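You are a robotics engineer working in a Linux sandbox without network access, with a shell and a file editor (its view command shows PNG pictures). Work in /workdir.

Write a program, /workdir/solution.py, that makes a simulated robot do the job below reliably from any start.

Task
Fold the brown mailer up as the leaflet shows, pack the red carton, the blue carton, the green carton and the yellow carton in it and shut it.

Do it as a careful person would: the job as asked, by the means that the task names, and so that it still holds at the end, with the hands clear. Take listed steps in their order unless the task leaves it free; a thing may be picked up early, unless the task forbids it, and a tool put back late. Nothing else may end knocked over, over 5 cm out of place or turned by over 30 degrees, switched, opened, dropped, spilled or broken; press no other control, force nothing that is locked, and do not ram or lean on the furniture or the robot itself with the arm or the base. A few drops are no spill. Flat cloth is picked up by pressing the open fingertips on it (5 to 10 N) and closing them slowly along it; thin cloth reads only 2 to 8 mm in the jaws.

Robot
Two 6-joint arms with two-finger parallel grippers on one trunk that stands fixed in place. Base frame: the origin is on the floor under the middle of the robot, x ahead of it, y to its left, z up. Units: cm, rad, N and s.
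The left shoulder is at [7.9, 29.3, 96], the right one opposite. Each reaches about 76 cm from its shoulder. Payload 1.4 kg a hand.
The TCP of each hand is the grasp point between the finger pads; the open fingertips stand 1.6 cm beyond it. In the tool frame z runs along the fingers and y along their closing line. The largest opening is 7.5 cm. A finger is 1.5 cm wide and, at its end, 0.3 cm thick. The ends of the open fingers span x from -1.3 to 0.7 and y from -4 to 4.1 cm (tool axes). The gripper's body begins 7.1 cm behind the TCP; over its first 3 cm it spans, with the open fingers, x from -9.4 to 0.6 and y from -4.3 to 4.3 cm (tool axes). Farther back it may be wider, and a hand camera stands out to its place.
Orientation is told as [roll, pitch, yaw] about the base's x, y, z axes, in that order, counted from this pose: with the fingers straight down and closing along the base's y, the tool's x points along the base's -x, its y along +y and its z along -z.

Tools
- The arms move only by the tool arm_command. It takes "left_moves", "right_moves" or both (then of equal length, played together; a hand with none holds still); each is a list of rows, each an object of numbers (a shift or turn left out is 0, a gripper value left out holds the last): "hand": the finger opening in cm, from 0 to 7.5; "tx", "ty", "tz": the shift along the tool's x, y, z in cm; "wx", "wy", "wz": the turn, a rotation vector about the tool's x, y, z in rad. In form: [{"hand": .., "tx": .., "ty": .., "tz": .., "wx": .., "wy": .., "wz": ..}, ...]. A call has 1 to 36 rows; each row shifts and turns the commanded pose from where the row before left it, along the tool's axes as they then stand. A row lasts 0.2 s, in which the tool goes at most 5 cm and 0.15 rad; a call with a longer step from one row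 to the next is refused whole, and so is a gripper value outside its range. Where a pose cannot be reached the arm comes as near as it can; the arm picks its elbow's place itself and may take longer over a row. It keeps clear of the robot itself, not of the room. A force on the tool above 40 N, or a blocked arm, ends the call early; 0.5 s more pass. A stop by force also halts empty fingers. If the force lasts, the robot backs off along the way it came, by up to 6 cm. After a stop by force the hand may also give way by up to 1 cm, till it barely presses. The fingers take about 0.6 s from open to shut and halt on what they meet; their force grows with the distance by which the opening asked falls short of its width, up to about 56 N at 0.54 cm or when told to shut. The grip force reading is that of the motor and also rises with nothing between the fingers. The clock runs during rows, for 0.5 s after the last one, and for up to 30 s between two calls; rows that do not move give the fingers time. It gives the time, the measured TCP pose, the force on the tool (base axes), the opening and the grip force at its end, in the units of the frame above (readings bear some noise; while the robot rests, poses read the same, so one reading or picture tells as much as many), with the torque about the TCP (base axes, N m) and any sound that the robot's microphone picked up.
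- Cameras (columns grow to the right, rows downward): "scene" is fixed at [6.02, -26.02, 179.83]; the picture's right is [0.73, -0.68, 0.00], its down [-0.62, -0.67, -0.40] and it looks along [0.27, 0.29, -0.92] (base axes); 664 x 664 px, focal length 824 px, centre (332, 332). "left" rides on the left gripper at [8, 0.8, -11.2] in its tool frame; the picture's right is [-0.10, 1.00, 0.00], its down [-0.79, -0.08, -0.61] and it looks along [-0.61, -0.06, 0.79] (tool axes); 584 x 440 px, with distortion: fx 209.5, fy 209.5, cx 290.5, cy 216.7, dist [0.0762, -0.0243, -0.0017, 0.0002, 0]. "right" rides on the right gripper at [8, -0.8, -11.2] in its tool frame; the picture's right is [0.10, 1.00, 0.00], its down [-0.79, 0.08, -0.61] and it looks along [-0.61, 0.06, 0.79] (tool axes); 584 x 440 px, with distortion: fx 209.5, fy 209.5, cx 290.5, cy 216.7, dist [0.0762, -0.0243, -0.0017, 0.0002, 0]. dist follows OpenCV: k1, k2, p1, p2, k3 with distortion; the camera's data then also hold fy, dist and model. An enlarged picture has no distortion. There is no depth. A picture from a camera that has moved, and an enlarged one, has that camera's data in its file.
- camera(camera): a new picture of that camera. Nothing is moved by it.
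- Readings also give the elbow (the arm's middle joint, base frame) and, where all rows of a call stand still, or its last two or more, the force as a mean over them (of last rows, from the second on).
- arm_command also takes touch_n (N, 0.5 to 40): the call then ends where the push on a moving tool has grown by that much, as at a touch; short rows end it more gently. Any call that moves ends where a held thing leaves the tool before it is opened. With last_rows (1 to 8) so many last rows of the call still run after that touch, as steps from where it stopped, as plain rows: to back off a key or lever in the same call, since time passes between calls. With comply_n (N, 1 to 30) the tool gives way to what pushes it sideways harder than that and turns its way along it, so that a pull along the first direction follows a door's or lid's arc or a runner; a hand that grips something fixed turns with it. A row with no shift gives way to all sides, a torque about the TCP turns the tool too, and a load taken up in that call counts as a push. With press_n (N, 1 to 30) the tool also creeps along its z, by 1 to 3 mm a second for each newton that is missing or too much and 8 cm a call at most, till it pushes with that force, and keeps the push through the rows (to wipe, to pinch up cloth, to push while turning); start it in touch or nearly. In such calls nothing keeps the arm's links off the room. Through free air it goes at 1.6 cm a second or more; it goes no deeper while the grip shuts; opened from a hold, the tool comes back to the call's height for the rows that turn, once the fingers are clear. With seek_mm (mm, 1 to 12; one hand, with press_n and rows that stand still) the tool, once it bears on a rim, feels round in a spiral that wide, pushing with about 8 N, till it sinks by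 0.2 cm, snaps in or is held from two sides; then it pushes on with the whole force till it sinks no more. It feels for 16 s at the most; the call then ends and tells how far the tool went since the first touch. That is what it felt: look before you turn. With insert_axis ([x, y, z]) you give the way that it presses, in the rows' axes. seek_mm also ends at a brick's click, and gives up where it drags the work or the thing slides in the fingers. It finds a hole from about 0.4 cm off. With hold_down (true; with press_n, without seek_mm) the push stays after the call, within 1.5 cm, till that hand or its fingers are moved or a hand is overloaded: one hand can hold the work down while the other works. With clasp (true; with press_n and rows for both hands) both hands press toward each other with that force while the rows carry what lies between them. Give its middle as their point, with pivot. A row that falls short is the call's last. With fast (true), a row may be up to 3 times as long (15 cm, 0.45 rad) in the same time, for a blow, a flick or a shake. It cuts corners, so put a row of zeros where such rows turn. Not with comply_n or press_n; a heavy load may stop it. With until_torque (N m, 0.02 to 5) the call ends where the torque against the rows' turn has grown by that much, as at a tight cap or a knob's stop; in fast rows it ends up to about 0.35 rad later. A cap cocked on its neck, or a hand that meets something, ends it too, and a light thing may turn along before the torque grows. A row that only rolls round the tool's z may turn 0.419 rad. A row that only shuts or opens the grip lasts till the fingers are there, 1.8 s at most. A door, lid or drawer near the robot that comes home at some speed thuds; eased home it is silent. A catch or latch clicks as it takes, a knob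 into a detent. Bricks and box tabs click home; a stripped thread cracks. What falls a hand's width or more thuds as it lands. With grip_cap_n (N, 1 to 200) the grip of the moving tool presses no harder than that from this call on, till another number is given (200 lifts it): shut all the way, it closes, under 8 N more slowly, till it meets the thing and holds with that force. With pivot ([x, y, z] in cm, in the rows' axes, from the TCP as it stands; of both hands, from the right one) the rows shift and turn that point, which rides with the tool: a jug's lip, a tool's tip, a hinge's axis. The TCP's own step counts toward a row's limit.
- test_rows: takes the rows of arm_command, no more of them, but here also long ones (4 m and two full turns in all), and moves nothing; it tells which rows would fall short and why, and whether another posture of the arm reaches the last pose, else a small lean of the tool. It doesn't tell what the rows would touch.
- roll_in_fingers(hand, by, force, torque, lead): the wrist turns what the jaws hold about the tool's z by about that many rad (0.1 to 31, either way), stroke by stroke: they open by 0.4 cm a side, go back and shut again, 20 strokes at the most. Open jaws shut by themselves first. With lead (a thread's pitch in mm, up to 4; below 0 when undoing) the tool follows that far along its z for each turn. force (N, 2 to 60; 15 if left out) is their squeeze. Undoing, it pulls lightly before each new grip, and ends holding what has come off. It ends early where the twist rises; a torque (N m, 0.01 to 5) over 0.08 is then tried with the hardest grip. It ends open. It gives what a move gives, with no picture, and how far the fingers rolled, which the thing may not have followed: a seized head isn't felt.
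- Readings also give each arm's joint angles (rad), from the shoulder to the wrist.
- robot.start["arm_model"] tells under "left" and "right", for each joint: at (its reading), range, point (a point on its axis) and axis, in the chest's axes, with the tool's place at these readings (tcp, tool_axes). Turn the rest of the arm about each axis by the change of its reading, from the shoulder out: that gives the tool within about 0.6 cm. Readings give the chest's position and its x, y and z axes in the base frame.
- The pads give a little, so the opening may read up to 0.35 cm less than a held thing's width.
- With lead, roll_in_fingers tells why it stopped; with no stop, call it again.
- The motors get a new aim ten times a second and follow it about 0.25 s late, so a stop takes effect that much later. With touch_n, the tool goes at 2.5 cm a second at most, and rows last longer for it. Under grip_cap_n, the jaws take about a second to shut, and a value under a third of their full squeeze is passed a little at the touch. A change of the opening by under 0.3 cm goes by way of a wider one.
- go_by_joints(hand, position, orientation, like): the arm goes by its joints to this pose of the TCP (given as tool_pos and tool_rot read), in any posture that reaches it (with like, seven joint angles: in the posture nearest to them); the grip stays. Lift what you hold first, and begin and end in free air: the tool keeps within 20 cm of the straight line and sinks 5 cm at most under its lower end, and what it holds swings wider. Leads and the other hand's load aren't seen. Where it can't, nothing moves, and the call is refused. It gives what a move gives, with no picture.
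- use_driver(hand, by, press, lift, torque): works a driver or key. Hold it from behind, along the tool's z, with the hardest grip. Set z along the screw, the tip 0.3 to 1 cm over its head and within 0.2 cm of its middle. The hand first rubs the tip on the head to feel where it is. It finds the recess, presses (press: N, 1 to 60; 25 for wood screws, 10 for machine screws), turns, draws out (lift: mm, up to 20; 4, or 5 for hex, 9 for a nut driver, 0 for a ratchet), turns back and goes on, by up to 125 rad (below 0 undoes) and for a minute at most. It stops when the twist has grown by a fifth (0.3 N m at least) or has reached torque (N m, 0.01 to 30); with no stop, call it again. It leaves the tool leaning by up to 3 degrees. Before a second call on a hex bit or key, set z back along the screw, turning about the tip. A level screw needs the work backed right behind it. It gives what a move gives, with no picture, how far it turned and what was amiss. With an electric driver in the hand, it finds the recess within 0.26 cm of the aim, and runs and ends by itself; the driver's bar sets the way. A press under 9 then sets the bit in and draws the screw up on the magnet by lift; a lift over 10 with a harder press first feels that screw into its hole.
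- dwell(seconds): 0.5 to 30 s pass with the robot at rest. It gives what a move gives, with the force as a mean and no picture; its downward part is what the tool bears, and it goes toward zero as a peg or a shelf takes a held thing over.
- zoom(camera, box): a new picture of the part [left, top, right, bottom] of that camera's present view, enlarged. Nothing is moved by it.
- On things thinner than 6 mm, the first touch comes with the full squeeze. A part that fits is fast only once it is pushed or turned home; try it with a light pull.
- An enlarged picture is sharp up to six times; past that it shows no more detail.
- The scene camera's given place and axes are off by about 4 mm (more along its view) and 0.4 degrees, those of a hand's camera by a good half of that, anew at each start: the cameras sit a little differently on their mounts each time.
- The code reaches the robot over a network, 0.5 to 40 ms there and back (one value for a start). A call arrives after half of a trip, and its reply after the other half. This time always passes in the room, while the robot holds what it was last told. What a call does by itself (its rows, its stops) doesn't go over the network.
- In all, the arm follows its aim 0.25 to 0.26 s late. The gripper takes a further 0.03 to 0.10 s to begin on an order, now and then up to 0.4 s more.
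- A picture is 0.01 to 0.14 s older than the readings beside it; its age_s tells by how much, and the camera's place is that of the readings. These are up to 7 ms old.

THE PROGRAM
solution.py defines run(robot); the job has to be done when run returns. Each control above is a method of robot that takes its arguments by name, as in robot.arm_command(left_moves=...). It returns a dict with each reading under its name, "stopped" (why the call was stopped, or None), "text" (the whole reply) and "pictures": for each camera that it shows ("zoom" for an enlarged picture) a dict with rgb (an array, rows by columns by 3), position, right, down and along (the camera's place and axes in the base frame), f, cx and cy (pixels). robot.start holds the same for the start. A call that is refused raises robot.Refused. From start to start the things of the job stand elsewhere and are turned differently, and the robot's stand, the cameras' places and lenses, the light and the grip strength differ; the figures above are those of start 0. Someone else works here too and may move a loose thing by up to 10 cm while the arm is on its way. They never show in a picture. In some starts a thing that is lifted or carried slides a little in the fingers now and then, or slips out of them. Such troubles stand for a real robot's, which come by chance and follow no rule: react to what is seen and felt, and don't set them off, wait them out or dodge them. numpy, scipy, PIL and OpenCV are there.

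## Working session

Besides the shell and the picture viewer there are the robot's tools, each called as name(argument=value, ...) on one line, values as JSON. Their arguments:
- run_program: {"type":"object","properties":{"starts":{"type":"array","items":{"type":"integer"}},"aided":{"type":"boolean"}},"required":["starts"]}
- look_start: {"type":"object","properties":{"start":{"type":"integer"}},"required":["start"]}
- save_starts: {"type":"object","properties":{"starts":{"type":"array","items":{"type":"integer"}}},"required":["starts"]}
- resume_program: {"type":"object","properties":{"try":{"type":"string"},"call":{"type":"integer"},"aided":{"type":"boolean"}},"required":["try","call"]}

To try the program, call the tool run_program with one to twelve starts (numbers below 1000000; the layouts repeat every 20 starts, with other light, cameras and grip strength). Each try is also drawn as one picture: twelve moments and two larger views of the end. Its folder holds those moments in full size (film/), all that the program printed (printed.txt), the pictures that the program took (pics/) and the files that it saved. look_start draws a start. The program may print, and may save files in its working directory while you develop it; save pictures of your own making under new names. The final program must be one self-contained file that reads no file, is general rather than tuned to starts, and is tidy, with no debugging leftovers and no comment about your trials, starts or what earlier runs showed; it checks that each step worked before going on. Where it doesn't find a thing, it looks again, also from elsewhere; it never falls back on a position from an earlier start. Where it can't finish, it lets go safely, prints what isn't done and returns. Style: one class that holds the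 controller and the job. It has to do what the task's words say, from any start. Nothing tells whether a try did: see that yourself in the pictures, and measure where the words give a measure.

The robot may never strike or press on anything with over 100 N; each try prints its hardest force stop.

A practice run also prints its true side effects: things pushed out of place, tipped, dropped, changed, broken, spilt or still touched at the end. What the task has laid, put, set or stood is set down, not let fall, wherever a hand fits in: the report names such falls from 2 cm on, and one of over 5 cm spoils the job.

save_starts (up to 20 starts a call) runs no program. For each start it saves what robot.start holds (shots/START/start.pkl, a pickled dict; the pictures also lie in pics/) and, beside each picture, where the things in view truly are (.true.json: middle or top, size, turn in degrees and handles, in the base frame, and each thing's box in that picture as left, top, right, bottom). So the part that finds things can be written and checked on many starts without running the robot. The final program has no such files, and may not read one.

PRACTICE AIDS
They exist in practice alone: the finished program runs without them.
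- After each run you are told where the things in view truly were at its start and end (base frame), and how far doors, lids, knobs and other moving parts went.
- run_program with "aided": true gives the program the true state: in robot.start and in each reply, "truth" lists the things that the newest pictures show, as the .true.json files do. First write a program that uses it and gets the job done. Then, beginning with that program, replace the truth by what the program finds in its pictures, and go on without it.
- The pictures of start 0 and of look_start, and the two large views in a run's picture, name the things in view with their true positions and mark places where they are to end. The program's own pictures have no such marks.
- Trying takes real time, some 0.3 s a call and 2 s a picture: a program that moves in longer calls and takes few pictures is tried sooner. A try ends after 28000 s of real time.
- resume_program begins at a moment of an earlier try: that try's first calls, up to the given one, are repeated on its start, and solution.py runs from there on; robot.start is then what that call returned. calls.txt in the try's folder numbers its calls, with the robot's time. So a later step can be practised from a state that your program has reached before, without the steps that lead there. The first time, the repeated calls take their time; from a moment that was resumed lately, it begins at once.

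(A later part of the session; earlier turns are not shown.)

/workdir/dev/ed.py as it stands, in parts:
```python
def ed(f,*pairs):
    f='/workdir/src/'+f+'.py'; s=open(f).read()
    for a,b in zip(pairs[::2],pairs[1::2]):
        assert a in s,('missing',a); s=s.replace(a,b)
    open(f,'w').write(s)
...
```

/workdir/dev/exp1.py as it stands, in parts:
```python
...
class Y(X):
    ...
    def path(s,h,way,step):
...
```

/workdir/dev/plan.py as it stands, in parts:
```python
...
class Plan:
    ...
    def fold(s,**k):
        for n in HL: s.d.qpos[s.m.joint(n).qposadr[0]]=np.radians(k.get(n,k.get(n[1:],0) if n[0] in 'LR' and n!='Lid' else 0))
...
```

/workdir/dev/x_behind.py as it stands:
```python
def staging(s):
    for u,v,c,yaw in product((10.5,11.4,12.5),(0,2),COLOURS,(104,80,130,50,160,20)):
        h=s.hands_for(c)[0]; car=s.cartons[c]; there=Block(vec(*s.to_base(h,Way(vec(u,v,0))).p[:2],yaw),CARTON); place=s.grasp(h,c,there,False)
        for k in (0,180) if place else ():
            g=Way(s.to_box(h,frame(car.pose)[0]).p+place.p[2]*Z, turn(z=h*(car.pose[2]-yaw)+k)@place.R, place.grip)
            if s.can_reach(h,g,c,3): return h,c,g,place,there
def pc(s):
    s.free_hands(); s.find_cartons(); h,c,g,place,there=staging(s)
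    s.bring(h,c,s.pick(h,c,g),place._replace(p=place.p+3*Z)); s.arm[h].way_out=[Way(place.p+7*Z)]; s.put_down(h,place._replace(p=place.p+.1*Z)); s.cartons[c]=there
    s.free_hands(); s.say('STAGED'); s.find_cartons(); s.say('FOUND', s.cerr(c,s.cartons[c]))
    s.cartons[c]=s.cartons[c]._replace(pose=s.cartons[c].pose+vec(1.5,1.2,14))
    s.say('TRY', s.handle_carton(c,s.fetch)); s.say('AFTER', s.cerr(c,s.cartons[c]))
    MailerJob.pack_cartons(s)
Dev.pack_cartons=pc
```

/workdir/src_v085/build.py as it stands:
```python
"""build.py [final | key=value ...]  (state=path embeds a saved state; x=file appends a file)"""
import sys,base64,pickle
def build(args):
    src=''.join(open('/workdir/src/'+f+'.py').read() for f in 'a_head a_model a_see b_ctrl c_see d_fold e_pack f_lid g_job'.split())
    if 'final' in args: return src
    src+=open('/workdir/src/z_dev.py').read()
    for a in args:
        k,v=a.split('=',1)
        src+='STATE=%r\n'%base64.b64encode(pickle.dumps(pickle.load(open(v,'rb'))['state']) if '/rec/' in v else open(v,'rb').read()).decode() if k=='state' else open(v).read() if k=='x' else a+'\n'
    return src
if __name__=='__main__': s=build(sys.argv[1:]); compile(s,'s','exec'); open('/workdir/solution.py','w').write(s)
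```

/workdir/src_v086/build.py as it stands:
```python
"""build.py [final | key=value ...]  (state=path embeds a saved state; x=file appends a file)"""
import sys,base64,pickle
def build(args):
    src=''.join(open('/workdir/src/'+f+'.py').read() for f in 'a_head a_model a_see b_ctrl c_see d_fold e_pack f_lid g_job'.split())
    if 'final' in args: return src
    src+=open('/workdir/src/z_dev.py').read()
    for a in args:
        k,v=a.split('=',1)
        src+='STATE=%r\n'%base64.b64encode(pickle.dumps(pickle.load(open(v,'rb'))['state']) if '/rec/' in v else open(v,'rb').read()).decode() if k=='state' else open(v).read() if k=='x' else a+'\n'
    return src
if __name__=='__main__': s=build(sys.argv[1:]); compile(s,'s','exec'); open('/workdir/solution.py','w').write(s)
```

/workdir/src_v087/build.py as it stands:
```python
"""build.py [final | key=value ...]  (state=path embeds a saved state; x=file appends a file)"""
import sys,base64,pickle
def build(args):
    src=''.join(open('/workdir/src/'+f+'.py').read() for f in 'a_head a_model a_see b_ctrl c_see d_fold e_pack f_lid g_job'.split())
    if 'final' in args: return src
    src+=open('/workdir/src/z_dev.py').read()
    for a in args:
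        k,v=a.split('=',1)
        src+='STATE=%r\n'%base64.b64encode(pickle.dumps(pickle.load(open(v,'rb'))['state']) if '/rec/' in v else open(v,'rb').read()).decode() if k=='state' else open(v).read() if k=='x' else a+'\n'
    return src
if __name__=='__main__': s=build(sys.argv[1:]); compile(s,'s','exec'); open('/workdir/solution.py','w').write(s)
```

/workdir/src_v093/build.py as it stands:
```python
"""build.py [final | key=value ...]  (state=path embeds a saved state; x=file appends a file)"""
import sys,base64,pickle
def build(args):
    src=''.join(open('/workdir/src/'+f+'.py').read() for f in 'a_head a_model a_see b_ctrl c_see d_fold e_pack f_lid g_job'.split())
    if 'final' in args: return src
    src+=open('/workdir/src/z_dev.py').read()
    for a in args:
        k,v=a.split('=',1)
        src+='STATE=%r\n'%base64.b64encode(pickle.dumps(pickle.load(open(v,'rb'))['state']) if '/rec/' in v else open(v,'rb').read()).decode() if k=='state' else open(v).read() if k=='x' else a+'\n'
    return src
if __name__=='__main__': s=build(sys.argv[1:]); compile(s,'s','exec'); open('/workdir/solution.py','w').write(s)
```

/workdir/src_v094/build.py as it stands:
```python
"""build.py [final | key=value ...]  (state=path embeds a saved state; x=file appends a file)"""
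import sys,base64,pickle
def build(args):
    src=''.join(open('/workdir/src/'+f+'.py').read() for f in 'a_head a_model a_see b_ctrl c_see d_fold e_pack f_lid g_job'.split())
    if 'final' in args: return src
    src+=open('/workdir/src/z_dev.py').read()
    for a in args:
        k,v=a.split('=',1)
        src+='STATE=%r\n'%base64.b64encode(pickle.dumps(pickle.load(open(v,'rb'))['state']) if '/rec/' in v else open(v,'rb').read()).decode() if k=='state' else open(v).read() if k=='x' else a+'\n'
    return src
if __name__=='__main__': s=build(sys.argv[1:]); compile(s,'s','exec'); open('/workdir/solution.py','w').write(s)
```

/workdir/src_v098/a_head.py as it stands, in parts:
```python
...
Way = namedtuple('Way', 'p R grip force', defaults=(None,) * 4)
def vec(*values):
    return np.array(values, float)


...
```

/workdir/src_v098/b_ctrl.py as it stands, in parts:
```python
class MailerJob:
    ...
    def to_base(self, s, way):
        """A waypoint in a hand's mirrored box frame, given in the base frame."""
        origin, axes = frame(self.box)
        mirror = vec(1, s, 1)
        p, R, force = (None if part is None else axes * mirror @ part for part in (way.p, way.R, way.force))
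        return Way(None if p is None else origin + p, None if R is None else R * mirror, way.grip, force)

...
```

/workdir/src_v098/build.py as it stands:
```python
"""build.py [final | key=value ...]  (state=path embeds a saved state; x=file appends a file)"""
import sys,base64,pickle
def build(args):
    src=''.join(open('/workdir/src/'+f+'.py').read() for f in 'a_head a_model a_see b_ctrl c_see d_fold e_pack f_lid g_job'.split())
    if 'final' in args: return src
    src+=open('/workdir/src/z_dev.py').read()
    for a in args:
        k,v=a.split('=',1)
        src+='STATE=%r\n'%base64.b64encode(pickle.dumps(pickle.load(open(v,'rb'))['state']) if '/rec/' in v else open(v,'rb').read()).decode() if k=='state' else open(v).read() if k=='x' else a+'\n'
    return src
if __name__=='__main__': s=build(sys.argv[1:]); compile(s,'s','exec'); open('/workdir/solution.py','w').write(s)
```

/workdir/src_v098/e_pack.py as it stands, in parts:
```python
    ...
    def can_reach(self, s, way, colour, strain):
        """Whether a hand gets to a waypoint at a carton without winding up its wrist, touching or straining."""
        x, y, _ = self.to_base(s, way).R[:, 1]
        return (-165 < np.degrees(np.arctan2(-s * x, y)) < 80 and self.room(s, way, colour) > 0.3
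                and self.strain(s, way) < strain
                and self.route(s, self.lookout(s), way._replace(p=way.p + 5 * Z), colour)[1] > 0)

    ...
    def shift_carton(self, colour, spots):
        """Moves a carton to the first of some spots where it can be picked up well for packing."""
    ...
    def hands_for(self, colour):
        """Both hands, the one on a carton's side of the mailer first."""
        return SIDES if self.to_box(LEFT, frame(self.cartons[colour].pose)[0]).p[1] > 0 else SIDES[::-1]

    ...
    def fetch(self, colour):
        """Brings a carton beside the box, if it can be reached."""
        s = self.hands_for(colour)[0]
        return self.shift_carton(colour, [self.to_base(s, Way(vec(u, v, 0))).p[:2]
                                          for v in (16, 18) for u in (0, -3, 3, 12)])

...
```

```bash
cd /workdir && cat dev/rec.py | head -40; grep -n "^def \|^[A-Z_]* = " src/a_head.py src/a_model.py | cut -c1-170; sed -n '/^def hand_points/,/^$/p;/^def between/,/^$/p;/^def stance/,/^$/p;/^def chain/,/^$/p' src/a_head.py src/a_model.py; sed -n '/^64[4-9] \|^65[0-2] /p' runs/098_start138/log.txt
```

```text
import sys,time,json,glob; sys.path[:0]=['/workdir/dev','/workdir/src']
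from build import build
exec(compile(build([]),'sol','exec'))
class Play:
    def __init__(s,pic): s.pic=pic
    def camera(s,camera): return dict(pictures={camera:s.pic})
    def zoom(s,**k): return dict(pictures=dict(zoom=s.pic))
def raw(f):
    d=pickle.load(open(f,'rb')); d['f']=f; return d
def load(d):
    if isinstance(d,str): d=raw(d)
    j=MailerJob.__new__(MailerJob); j.__dict__.update(thaw(d['state'])); pic=dict(d['pic']); pic['rgb']=cv2.imdecode(pic['rgb'],1); j.robot=Play(pic); j.rgb=pic['rgb']; j.n=d['n']
    return j,j.view(j.why['eye'])
def draw(rgb,v,state,col=(0,255,0)):
    P,N,k,sil=contours(v,shape_of(state)); im=rgb[...,::-1].copy(); e=cv2.Canny((v.blocked<999).astype('u1')*255,50,100)>0; im[e]=(255,0,0)
    for p,s in zip(project(v.camera,P),sil): cv2.circle(im,tuple((p*4).astype(int)),6,col if s else (0,0,255),-1,cv2.LINE_AA,2)
    return im
def sheet(ims,cols,size,out='/tmp/m.png'):
    T=[]
    for im in ims:
        k=size/max(im.shape[:2]); im=cv2.resize(im,None,fx=k,fy=k,interpolation=cv2.INTER_AREA); t=np.zeros((size,size,3),'u1'); t[:im.shape[0],:im.shape[1]]=im[:size,:size]; T.append(t)
    T+=[T[0]*0]*(-len(T)%cols); cv2.imwrite(out,np.vstack([np.hstack(T[i:i+cols]) for i in range(0,len(T),cols)]))
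src/a_head.py:26:SCENE = 0
src/a_head.py:27:NAME = {LEFT: 'left', RIGHT: 'right', SCENE: 'scene'}
src/a_head.py:29:TABLE = 74.0                                    # height
src/a_head.py:30:LEAFLET = 42.0                                  # width
src/a_head.py:33:DOWN = np.diag([-1.0, 1.0, -1.0])               # tool axes with the fingers straight down
src/a_head.py:34:TIP = 1.6                                       # fingertips beyond the TCP
src/a_head.py:35:JOINTS = [0, 1, 3, 4, 5, 6]                     # the joints that move
src/a_head.py:36:EASY = np.array([0.3, 0.5, 1.6, 0.8, 1.57, 0])  # a posture in the middle of the work
src/a_head.py:37:STIFFNESS = np.array([250, 380, 250, 12, 10, 10.0])         # of the servos, N m / rad
src/a_head.py:38:FRICTION = np.array([0.4, 1.0, 0.8, 0.09, 0.08, 0.08])      # of the joints, N m
src/a_head.py:39:FLEX = np.radians([0.04, 0.04, 0.04, 0.5, 0.5, 0.5])        # unread bending, rad / N m
src/a_head.py:42:POSTURES = [(34, 0, 0, 30), (27, 30, 15, 45), (24, 0, -12, 25), (24, 0, 0, 0), (30, 40, 20, 5), (25, 0, 25, -12),
src/a_head.py:47:PARKING = [(26, 44, 23), (35, 55, 18), (16, 52, 30), (36, 40, 30), (30, 30, 34), (35, 20, 35), (20, 20, 24)]
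src/a_head.py:50:SEARCH = [(0, 3, -60, 15, 15), (10, 16, -60, 15, 15), (13, 6, -90, 8, 20), (-2, 16, -60, 15, 15)]
src/a_head.py:53:CARD = 0.3                                      # thickness
src/a_head.py:57:BACK_HINGE = np.array([HALF_U, 0, CARD / 2])
src/a_head.py:58:FLAP_U = -2.4                                   # where the side flaps are handled
src/a_head.py:59:END = {'back': 1, 'front': -1}
src/a_head.py:62:HUES = {'red': (0, 14, 0.5), 'blue': (218, 22, 0.4),        # hue, its spread, least saturation
src/a_head.py:64:COLOURS = list(HUES)
src/a_head.py:65:CARTON = np.array([6.2, 3.2, 2.0])
src/a_head.py:68:SLOTS = [(2.3, 3.35, 16), (-1.5, 3.35, 5.5), (2.3, -3.2, 16), (-1.5, -3.2, 5.5)]
src/a_head.py:74:def vec(*values):
src/a_head.py:78:def unit(vector):
src/a_head.py:82:def dot(first, second):
src/a_head.py:86:def cos(angle):
src/a_head.py:90:def sin(angle):
src/a_head.py:94:def rotation(vector):
src/a_head.py:99:def rotation_vector(matrix):
src/a_head.py:103:def turn(x=0.0, y=0.0, z=0.0):
src/a_head.py:108:def frame(pose):
src/a_head.py:113:def stance(yaw=0.0, ahead=0.0, inward=0.0):
src/a_head.py:118:def arc(centre, start, toward, radius, angle):
src/a_head.py:123:def swung(way, pivot, matrix):
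src/a_head.py:128:def pads(first, second, pointing, force=None):
src/a_head.py:136:def on_flap(wall, end, force):
src/a_head.py:143:def forward(arm, q):
src/a_head.py:154:def inverse(arm, p, R, q, margin=1.0):
src/a_head.py:179:def joint_error(arm, q, fit):
src/a_head.py:190:def stand_error(fit):
src/a_head.py:196:def true_pose(arm, q, fit):
src/a_model.py:1:def between(first, second, part):
src/a_model.py:7:def corners(middle, half):
src/a_model.py:11:def hand_parts(grip):
src/a_model.py:22:def hand_points(grip):
src/a_model.py:31:BEAM = Block(vec(0, 0, 0), vec(37.5, 200, 14))   # the robot's own, with the distance that it keeps from it
src/a_model.py:34:def block_points(block):
src/a_model.py:39:def gap(points, block):
src/a_model.py:45:def off_beam(way):
src/a_model.py:58:def make_panels():
src/a_model.py:86:PANELS = make_panels()
src/a_model.py:87:HINGES = list(PANELS)                           # that of the base is its tipping about the back crease
src/a_model.py:93:def index_panels():
src/a_model.py:112:def shape_of(state):
def stance(yaw=0.0, ahead=0.0, inward=0.0):
    """Tool axes: turned by yaw, then the fingers leant to point ahead and inward."""
    return turn(y=-ahead) @ turn(x=-inward) @ turn(z=yaw) @ DOWN

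def between(first, second, part):
    """The waypoint a part of the way from one to another."""
    return Way(first.p + part * (second.p - first.p),
               rotation(part * rotation_vector(second.R @ first.R.T)) @ first.R, second.grip)

def hand_points(grip):
    """Points all over a hand, in its tool axes from the tip."""
    points = [(share * part + (1 - share) * part[:, None]).reshape(-1, 3)
              for part in hand_parts(grip) for share in (0.25, 0.5)]
    return np.unique(np.vstack(points), axis=0)

644 909 pick r @12.2,-4.5,5.3 e0.1,-0.1,-0.3 F6,-3,-1 w1.94 STRAIN4 box 35.0,-9.4,-14.3/0
645 909 park l @-22.2,49.3,23.0 e0.0,-0.2,-0.1 F2,1,1 w7.48  box 35.0,-9.4,-14.3/0
646 912 bring r @-3.0,-16.0,5.4 e-0.2,0.4,-0.2 F3,-3,-2 w1.94  box 27.9,-6.5,5.7/0 Lid=2
647 913 put_down r @-3.0,-16.0,2.4 e-0.2,0.1,0.2 F-1,3,4 w1.94  box 27.7,-6.6,4.7/0
648 915 put_down r @-3.0,-16.0,2.4 e-0.2,0.1,0.2 F0,0,1 w2.86  box 27.6,-6.6,5.7/0
649 917 withdraw r @-3.0,-16.0,9.4 e0.1,-0.2,-0.3 F0,-1,-2 w2.86  box 27.6,-6.6,5.7/0
650 920 withdraw r @6.1,23.2,14.0 e0.6,-0.1,-0.1 F-3,-1,-0 w7.48  box 25.0,-18.0,-29.3/0
651 922 withdraw l @-6.1,23.2,14.0 e-0.6,0.1,-0.1 F-3,1,1 w7.48  box 25.0,-18.0,-29.3/0
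```

```bash
cd /workdir && grep -l "bring . @-\?[0-9.]*,-1[0-9]" runs/*/log.txt; python3 - <<'E'
import sys; sys.path.insert(0,'dev')
from ed import ed
ed('e_pack','''        x, y, _ = self.to_base(s, way).R[:, 1]
        return (-165''','''        if self.fold['back'] > 45 and way.p[1] < -5:    # the forearm would sweep the lid
            return False
        x, y, _ = self.to_base(s, way).R[:, 1]
        return (-165''')
ed('e_pack','''        s = self.hands_for(colour)[0]
        return self.shift_carton(colour, [self.to_base(s, Way(vec(u, v, 0))).p[:2]
                                          for v in (16, 18) for u in (0, -3, 3, 12)])''','''        return self.shift_carton(colour, [self.to_base(s, Way(vec(u, v, 0))).p[:2]
                                          for s, v, u in product(SIDES, (16, 18), (0, -3, 3, 12))])''')
E
sed -i 's/^    MailerJob.pack_cartons(s)/    Dev.done=True; MailerJob.pack_cartons(s)/; s/^def pc(s):/def pc(s):\n    if getattr(Dev,"done",0): return MailerJob.pack_cartons(s)/' dev/x_behind.py
python3 src/build.py TRUTH=False GUARD=False FIRST=6 LAST=7 state=runs/092_start138/state_6.pkl x=dev/x_behind.py
```

```text
runs/098_start138/log.txt
```

resume_program(try="092_start138", call=357, aided=true)

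```text
start 138: the program ran to its end; ended at 911 s after 290 calls; force stops 0; side effects: none; picture: runs/099_start138/film.png
truly, at the start (base frame, cm): brown mailer middle [33.4, -9.3, 74.1], turned -99.0 degrees; red carton middle [45.1, 9.4, 75.0], turned -80.0 degrees; brown mailer inside top [33.8, -9.4, 74.3], turned -99.0 degrees; blue carton middle [41.1, -29.3, 75.0], turned 29.0 degrees; green carton middle [53.5, 6.1, 75.0], turned 137.0 degrees; yellow carton middle [51.9, -29.0, 75.0], turned -134.0 degrees; brown mailer right inner wall middle [30.7, -26.8, 74.1], turned to -0.0 degrees (shut 90.0, open 0.0); brown mailer right wall top middle [31.1, -23.8, 74.1], turned to -0.0 degrees (shut 90.0, open 0.0); brown mailer right outer wall middle [31.6, -20.8, 74.1], turned to -0.0 degrees (shut 90.0, open 0.0); brown mailer right back ear middle [39.4, -21.1, 74.1], turned to 0.0 degrees (shut 90.0, open 0.0); brown mailer right front ear middle [24.1, -18.7, 74.1], turned to -0.0 degrees (shut 90.0, open 0.0); brown mailer right lid wing middle [47.4, -21.4, 74.1], turned to 0.0 degrees (shut 90.0, open 0.0); brown mailer back wall middle [41.3, -10.6, 74.1], turned to -0.0 degrees (shut 90.0, open 0.0); brown mailer front wall middle [25.7, -8.1, 74.1], turned to 0.0 degrees (shut 90.0, open 0.0); brown mailer lid middle [48.9, -11.8, 74.1], turned to -0.0 degrees (shut 90.0, open 0.0); brown mailer tuck flap middle [56.2, -12.9, 74.1], turned to -0.0 degrees (shut 90.0, open 0.0)
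truly, at the end (base frame, cm): brown mailer middle [34.5, -9.4, 74.1], turned -105.0 degrees; red carton middle [38.2, -7.1, 75.3], turned 74.0 degrees; brown mailer inside top [34.9, -9.5, 74.3], turned -105.0 degrees; blue carton middle [37.0, -13.4, 75.3], turned 75.0 degrees; green carton middle [34.2, -6.2, 75.3], turned 75.0 degrees; yellow carton middle [32.7, -12.5, 75.3], turned -105.0 degrees; brown mailer right lid wing middle [37.6, -20.2, 84.7], turned to 0.3 degrees (shut 90.0, open 0.0); brown mailer right wall top middle [32.3, -17.6, 79.7], turned to 80.1 degrees (shut 90.0, open 0.0); brown mailer left wall top middle [36.7, -1.1, 79.7], turned to 80.7 degrees (shut 90.0, open 0.0); brown mailer left lid wing middle [42.6, -1.5, 84.7], turned to 0.3 degrees (shut 90.0, open 0.0); brown mailer right back ear middle [35.3, -18.4, 76.9], turned to 89.4 degrees (shut 90.0, open 0.0); brown mailer left front ear middle [33.7, -0.4, 76.9], turned to 89.4 degrees (shut 90.0, open 0.0); brown mailer right outer wall middle [32.3, -17.9, 76.9], turned to 89.5 degrees (shut 90.0, open 0.0); brown mailer left outer wall middle [36.8, -0.8, 76.9], turned to 89.5 degrees (shut 90.0, open 0.0); brown mailer right inner wall middle [32.4, -17.3, 77.1], turned to 99.0 degrees (shut 90.0, open 0.0); brown mailer left inner wall middle [36.6, -1.5, 77.1], turned to 98.5 degrees (shut 90.0, open 0.0)
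truly, parts that move: brown mailer right inner wall turns from 90 (shut) to 0 (open) degrees: -0 at the start, -0 to 99.1 on the way, 99 at the end; brown mailer right wall top turns from 90 (shut) to 0 (open) degrees: -0 at the start, -0 to 80.1 on the way, 80.1 at the end; brown mailer right outer wall turns from 90 (shut) to 0 (open) degrees: -0 at the start, -0 to 89.5 on the way, 89.5 at the end; brown mailer right back ear turns from 90 (shut) to 0 (open) degrees: 0 at the start, 0 to 89.4 on the way, 89.4 at the end; brown mailer right front ear turns from 90 (shut) to 0 (open) degrees: -0 at the start, -0 to 89.4 on the way, 89.4 at the end; brown mailer right lid wing turns from 90 (shut) to 0 (open) degrees: 0 at the start, 0 to 0.3 on the way, 0.3 at the end; brown mailer back wall turns from 90 (shut) to 0 (open) degrees: -0 at the start, -0 to 86.6 on the way, 86.6 at the end; brown mailer front wall turns from 90 (shut) to 0 (open) degrees: 0 at the start, 0 to 88.1 on the way, 85.5 at the end
```

```bash
cd /workdir && python3 src/build.py final && cp solution.py solution_v100.txt && rm -rf src_v100 && cp -r src src_v100; awk '/STAGED/{f=1} f' runs/099_start138/log.txt | grep -v " park \| withdraw \| approach \|  see \| travel \| pack \| look " | cut -c1-130 | head -70
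```

```text
STAGED
  cartons red 8.8,21.1/94 blue 12.3,4.6/113 green 14.3,19.2/151 yellow 20.9,-14.9/59
FOUND blue -0.2,0.2,-0.1
455 673 pick l @13.4,6.2,5.8 e-0.2,-0.3,-0.2 F-0,0,-0 w4.42  box 35.1,-9.4,-14.3/0
moving the blue carton: the blue carton is not where it was
  cartons red 9.0,21.0/95 blue 12.5,4.8/113 green 14.3,19.2/152 yellow 20.9,-14.9/60
TRY True
AFTER blue 0.0,0.1,0.4
  cartons red 9.0,21.1/95 blue 12.3,4.7/113 green 14.3,19.3/152 yellow 20.9,-14.9/60
534 750 pick l @9.0,21.1,5.8 e0.0,0.1,0.3 F-6,1,-0 w7.46  box 35.1,-9.4,-14.3/0
536 752 pick l @8.9,21.1,0.8 e-0.2,0.2,0.2 F-0,0,2 w7.46  box 35.1,-9.4,-14.3/0
537 754 pick l @8.9,21.1,0.8 e-0.1,0.2,0.1 F0,-0,3 w6.04  box 35.1,-9.4,-14.3/0
538 755 pick l @8.9,21.1,3.8 e-0.0,0.1,-0.0 F-0,-1,-2 w6.04  box 35.1,-9.4,-14.3/0
539 758 bring l @-3.0,16.0,4.0 e-0.2,-0.1,0.1 F-2,3,0 w6.04  box 35.1,-9.4,-14.3/0
540 760 put_down l @-3.0,16.0,1.0 e-0.4,0.2,0.0 F-0,1,2 w6.04  box 35.1,-9.4,-14.3/0
541 761 put_down l @-3.0,16.0,1.0 e-0.2,0.1,0.0 F-3,2,1 w6.95  box 35.1,-9.4,-14.3/0
  cartons red -3.1,15.9/65 blue 12.3,4.7/113 green 14.3,19.3/152 yellow 20.9,-14.8/60
549 770 pick l @-3.1,15.9,5.8 e-0.3,0.1,0.1 F-4,1,-0 w5.82  box 35.1,-9.4,-14.3/0
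551 771 pick l @-3.2,16.0,0.8 e-0.3,0.2,0.2 F-1,-0,2 w5.82  box 35.1,-9.4,-14.3/0
552 774 pick l @-3.2,16.0,0.8 e-0.1,0.0,0.1 F-3,1,3 w3.07  box 35.1,-9.4,-14.3/0
553 775 pick l @-3.2,16.0,3.8 e0.1,0.1,0.0 F1,0,-2 w3.07  box 35.1,-9.4,-14.3/0
556 783 bring l @-0.3,3.3,8.2 e-0.4,0.2,0.1 F-4,3,0 w3.07  box 35.1,-9.4,-14.3/0
560 788 put_down l @2.3,3.3,1.5 e-0.3,-0.1,0.1 F-4,3,1 w3.07  box 35.1,-9.4,-14.3/0
561 790 put_down l @2.3,3.3,1.5 e-0.1,-0.2,0.1 F-3,3,2 w3.87  box 35.1,-9.4,-14.3/0
  cartons red 2.4,3.0/89 blue 12.3,4.7/113 green 14.3,19.3/152 yellow 20.9,-14.9/60
571 806 pick r @12.3,-4.7,6.1 e-0.3,-0.4,-0.2 F-3,2,1 w4.39 STRAIN6 box 35.1,-9.4,-14.3/0
573 808 pick r @12.6,-4.8,1.1 e-0.0,-0.4,0.0 F-1,-0,2 w4.39 STRAIN5 box 35.1,-9.4,-14.3/0
574 810 pick r @12.6,-4.8,1.1 e0.1,-0.6,-0.0 F5,-4,5 w3.25 STRAIN5 box 35.1,-9.4,-14.3/0
575 812 pick r @12.6,-4.8,4.1 e-0.1,-0.3,-0.3 F6,-3,-0 w3.17 STRAIN6 box 35.1,-9.4,-14.3/0
576 816 bring r @-3.0,16.0,4.2 e-0.1,-0.2,-0.1 F-2,1,0 w3.16  box 35.1,-9.4,-14.3/0
577 818 put_down r @-3.0,16.0,1.2 e-0.3,-0.2,0.1 F1,-0,12 w3.14  box 35.1,-9.4,-14.3/0
578 820 put_down r @-3.0,16.0,1.2 e-0.2,-0.2,-0.2 F-0,-0,2 w4.02  box 35.1,-9.4,-14.3/0
  cartons red 2.4,3.0/89 blue -2.9,-16.5/104 green 14.3,19.3/152 yellow 20.9,-14.9/60
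587 833 pick r @-2.9,16.5,5.8 e-0.3,-0.4,0.1 F-2,1,0 w5.81  box 35.1,-9.4,-14.3/0
589 834 pick r @-2.9,16.4,0.8 e-0.6,-0.1,-0.1 F0,0,1 w5.81  box 35.1,-9.4,-14.3/0
590 837 pick r @-2.9,16.4,0.8 e-0.4,-0.2,-0.1 F-1,-0,3 w3.09  box 35.1,-9.4,-14.3/0
591 838 pick r @-2.9,16.4,3.8 e0.1,-0.4,-0.2 F-0,1,-3 w3.09  box 35.1,-9.4,-14.3/0
594 842 bring r @-0.3,3.4,8.2 e-0.7,-0.2,-0.4 F-2,2,1 w3.09  box 35.1,-9.4,-14.3/0
598 847 put_down r @2.3,3.3,1.5 e0.2,-0.2,0.0 F-1,1,1 w3.09  box 35.1,-9.4,-14.3/0
599 848 put_down r @2.3,3.3,1.5 e0.3,-0.3,0.0 F-0,1,2 w3.89  box 35.1,-9.4,-14.3/0
  cartons red 2.4,3.0/89 blue 2.8,-3.5/90 green 14.3,19.4/152 yellow 20.9,-14.8/60
608 859 pick l @14.3,19.4,5.8 e-0.2,-0.1,0.4 F-5,-0,0 w5.79  box 35.1,-9.4,-14.3/0
610 860 pick l @14.4,19.6,0.8 e-0.6,-0.1,0.3 F-1,-0,2 w5.79  box 35.1,-9.4,-14.3/0
611 863 pick l @14.4,19.6,0.8 e-0.3,-0.2,0.2 F2,0,1 w3.09  box 35.1,-9.4,-14.3/0
612 864 pick l @14.4,19.6,3.8 e-0.1,-0.1,0.1 F1,-0,-2 w3.09  box 35.1,-9.4,-14.3/0
615 870 bring l @-1.5,3.4,8.2 e-0.2,0.1,0.2 F-4,2,0 w3.09  box 35.1,-9.4,-14.3/0
618 874 put_down l @-1.5,3.4,1.5 e0.3,0.1,0.4 F-2,1,1 w3.09  box 35.1,-9.4,-14.3/0
619 875 put_down l @-1.5,3.4,1.5 e0.5,0.0,0.4 F-0,-0,3 w3.96  box 35.1,-9.4,-14.3/0
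  cartons red 2.6,2.8/88 blue 2.9,-3.8/89 green -0.6,2.7/90 yellow 20.9,-15.3/59
628 886 pick r @20.9,15.3,5.8 e0.0,-0.3,0.0 F-4,-0,1 w5.82  box 34.9,-9.2,-13.3/0
630 888 pick r @21.0,15.3,0.8 e-0.3,-0.2,-0.0 F0,1,2 w5.82  box 34.9,-9.2,-13.3/0
631 891 pick r @21.0,15.3,0.8 e-0.2,-0.3,-0.2 F-3,1,1 w3.07  box 34.9,-9.2,-13.3/0
632 892 pick r @21.0,15.3,3.8 e-0.0,-0.3,-0.2 F0,-0,-2 w3.07  box 34.9,-9.2,-13.3/0
635 898 bring r @-1.5,3.3,8.2 e-0.3,-0.5,-0.3 F-2,2,1 w3.07  box 34.9,-9.2,-13.3/0
639 903 put_down r @-1.5,3.3,1.5 e0.1,-0.0,-0.1 F0,0,1 w3.07  box 34.9,-9.2,-13.3/0
640 904 put_down r @-1.5,3.3,1.5 e0.3,-0.1,-0.1 F-1,1,2 w3.88  box 34.6,-9.3,-15.3/0
  cartons red 2.8,3.1/90 blue 3.3,-3.4/91 green -0.5,2.9/92 yellow -0.8,-3.6/89
== MARK 7 call 647 t 910.1 box 34.6,-9.3,-15.3/0 F=86 B=87 Lfe=89 Lbe=89 Lo=90 Lt=81 Li=98 Rfe=89 Rbe=89 Ro=90 Rt=80 Ri=99
The mailer is folded, packed and shut.
END box 34.6,-9.3,-15.3/0 F=86 B=87 Lfe=89 Lbe=89 Lo=90 Lt=81 Li=98 Rfe=89 Rbe=89 Ro=90 Rt=80 Ri=99
```

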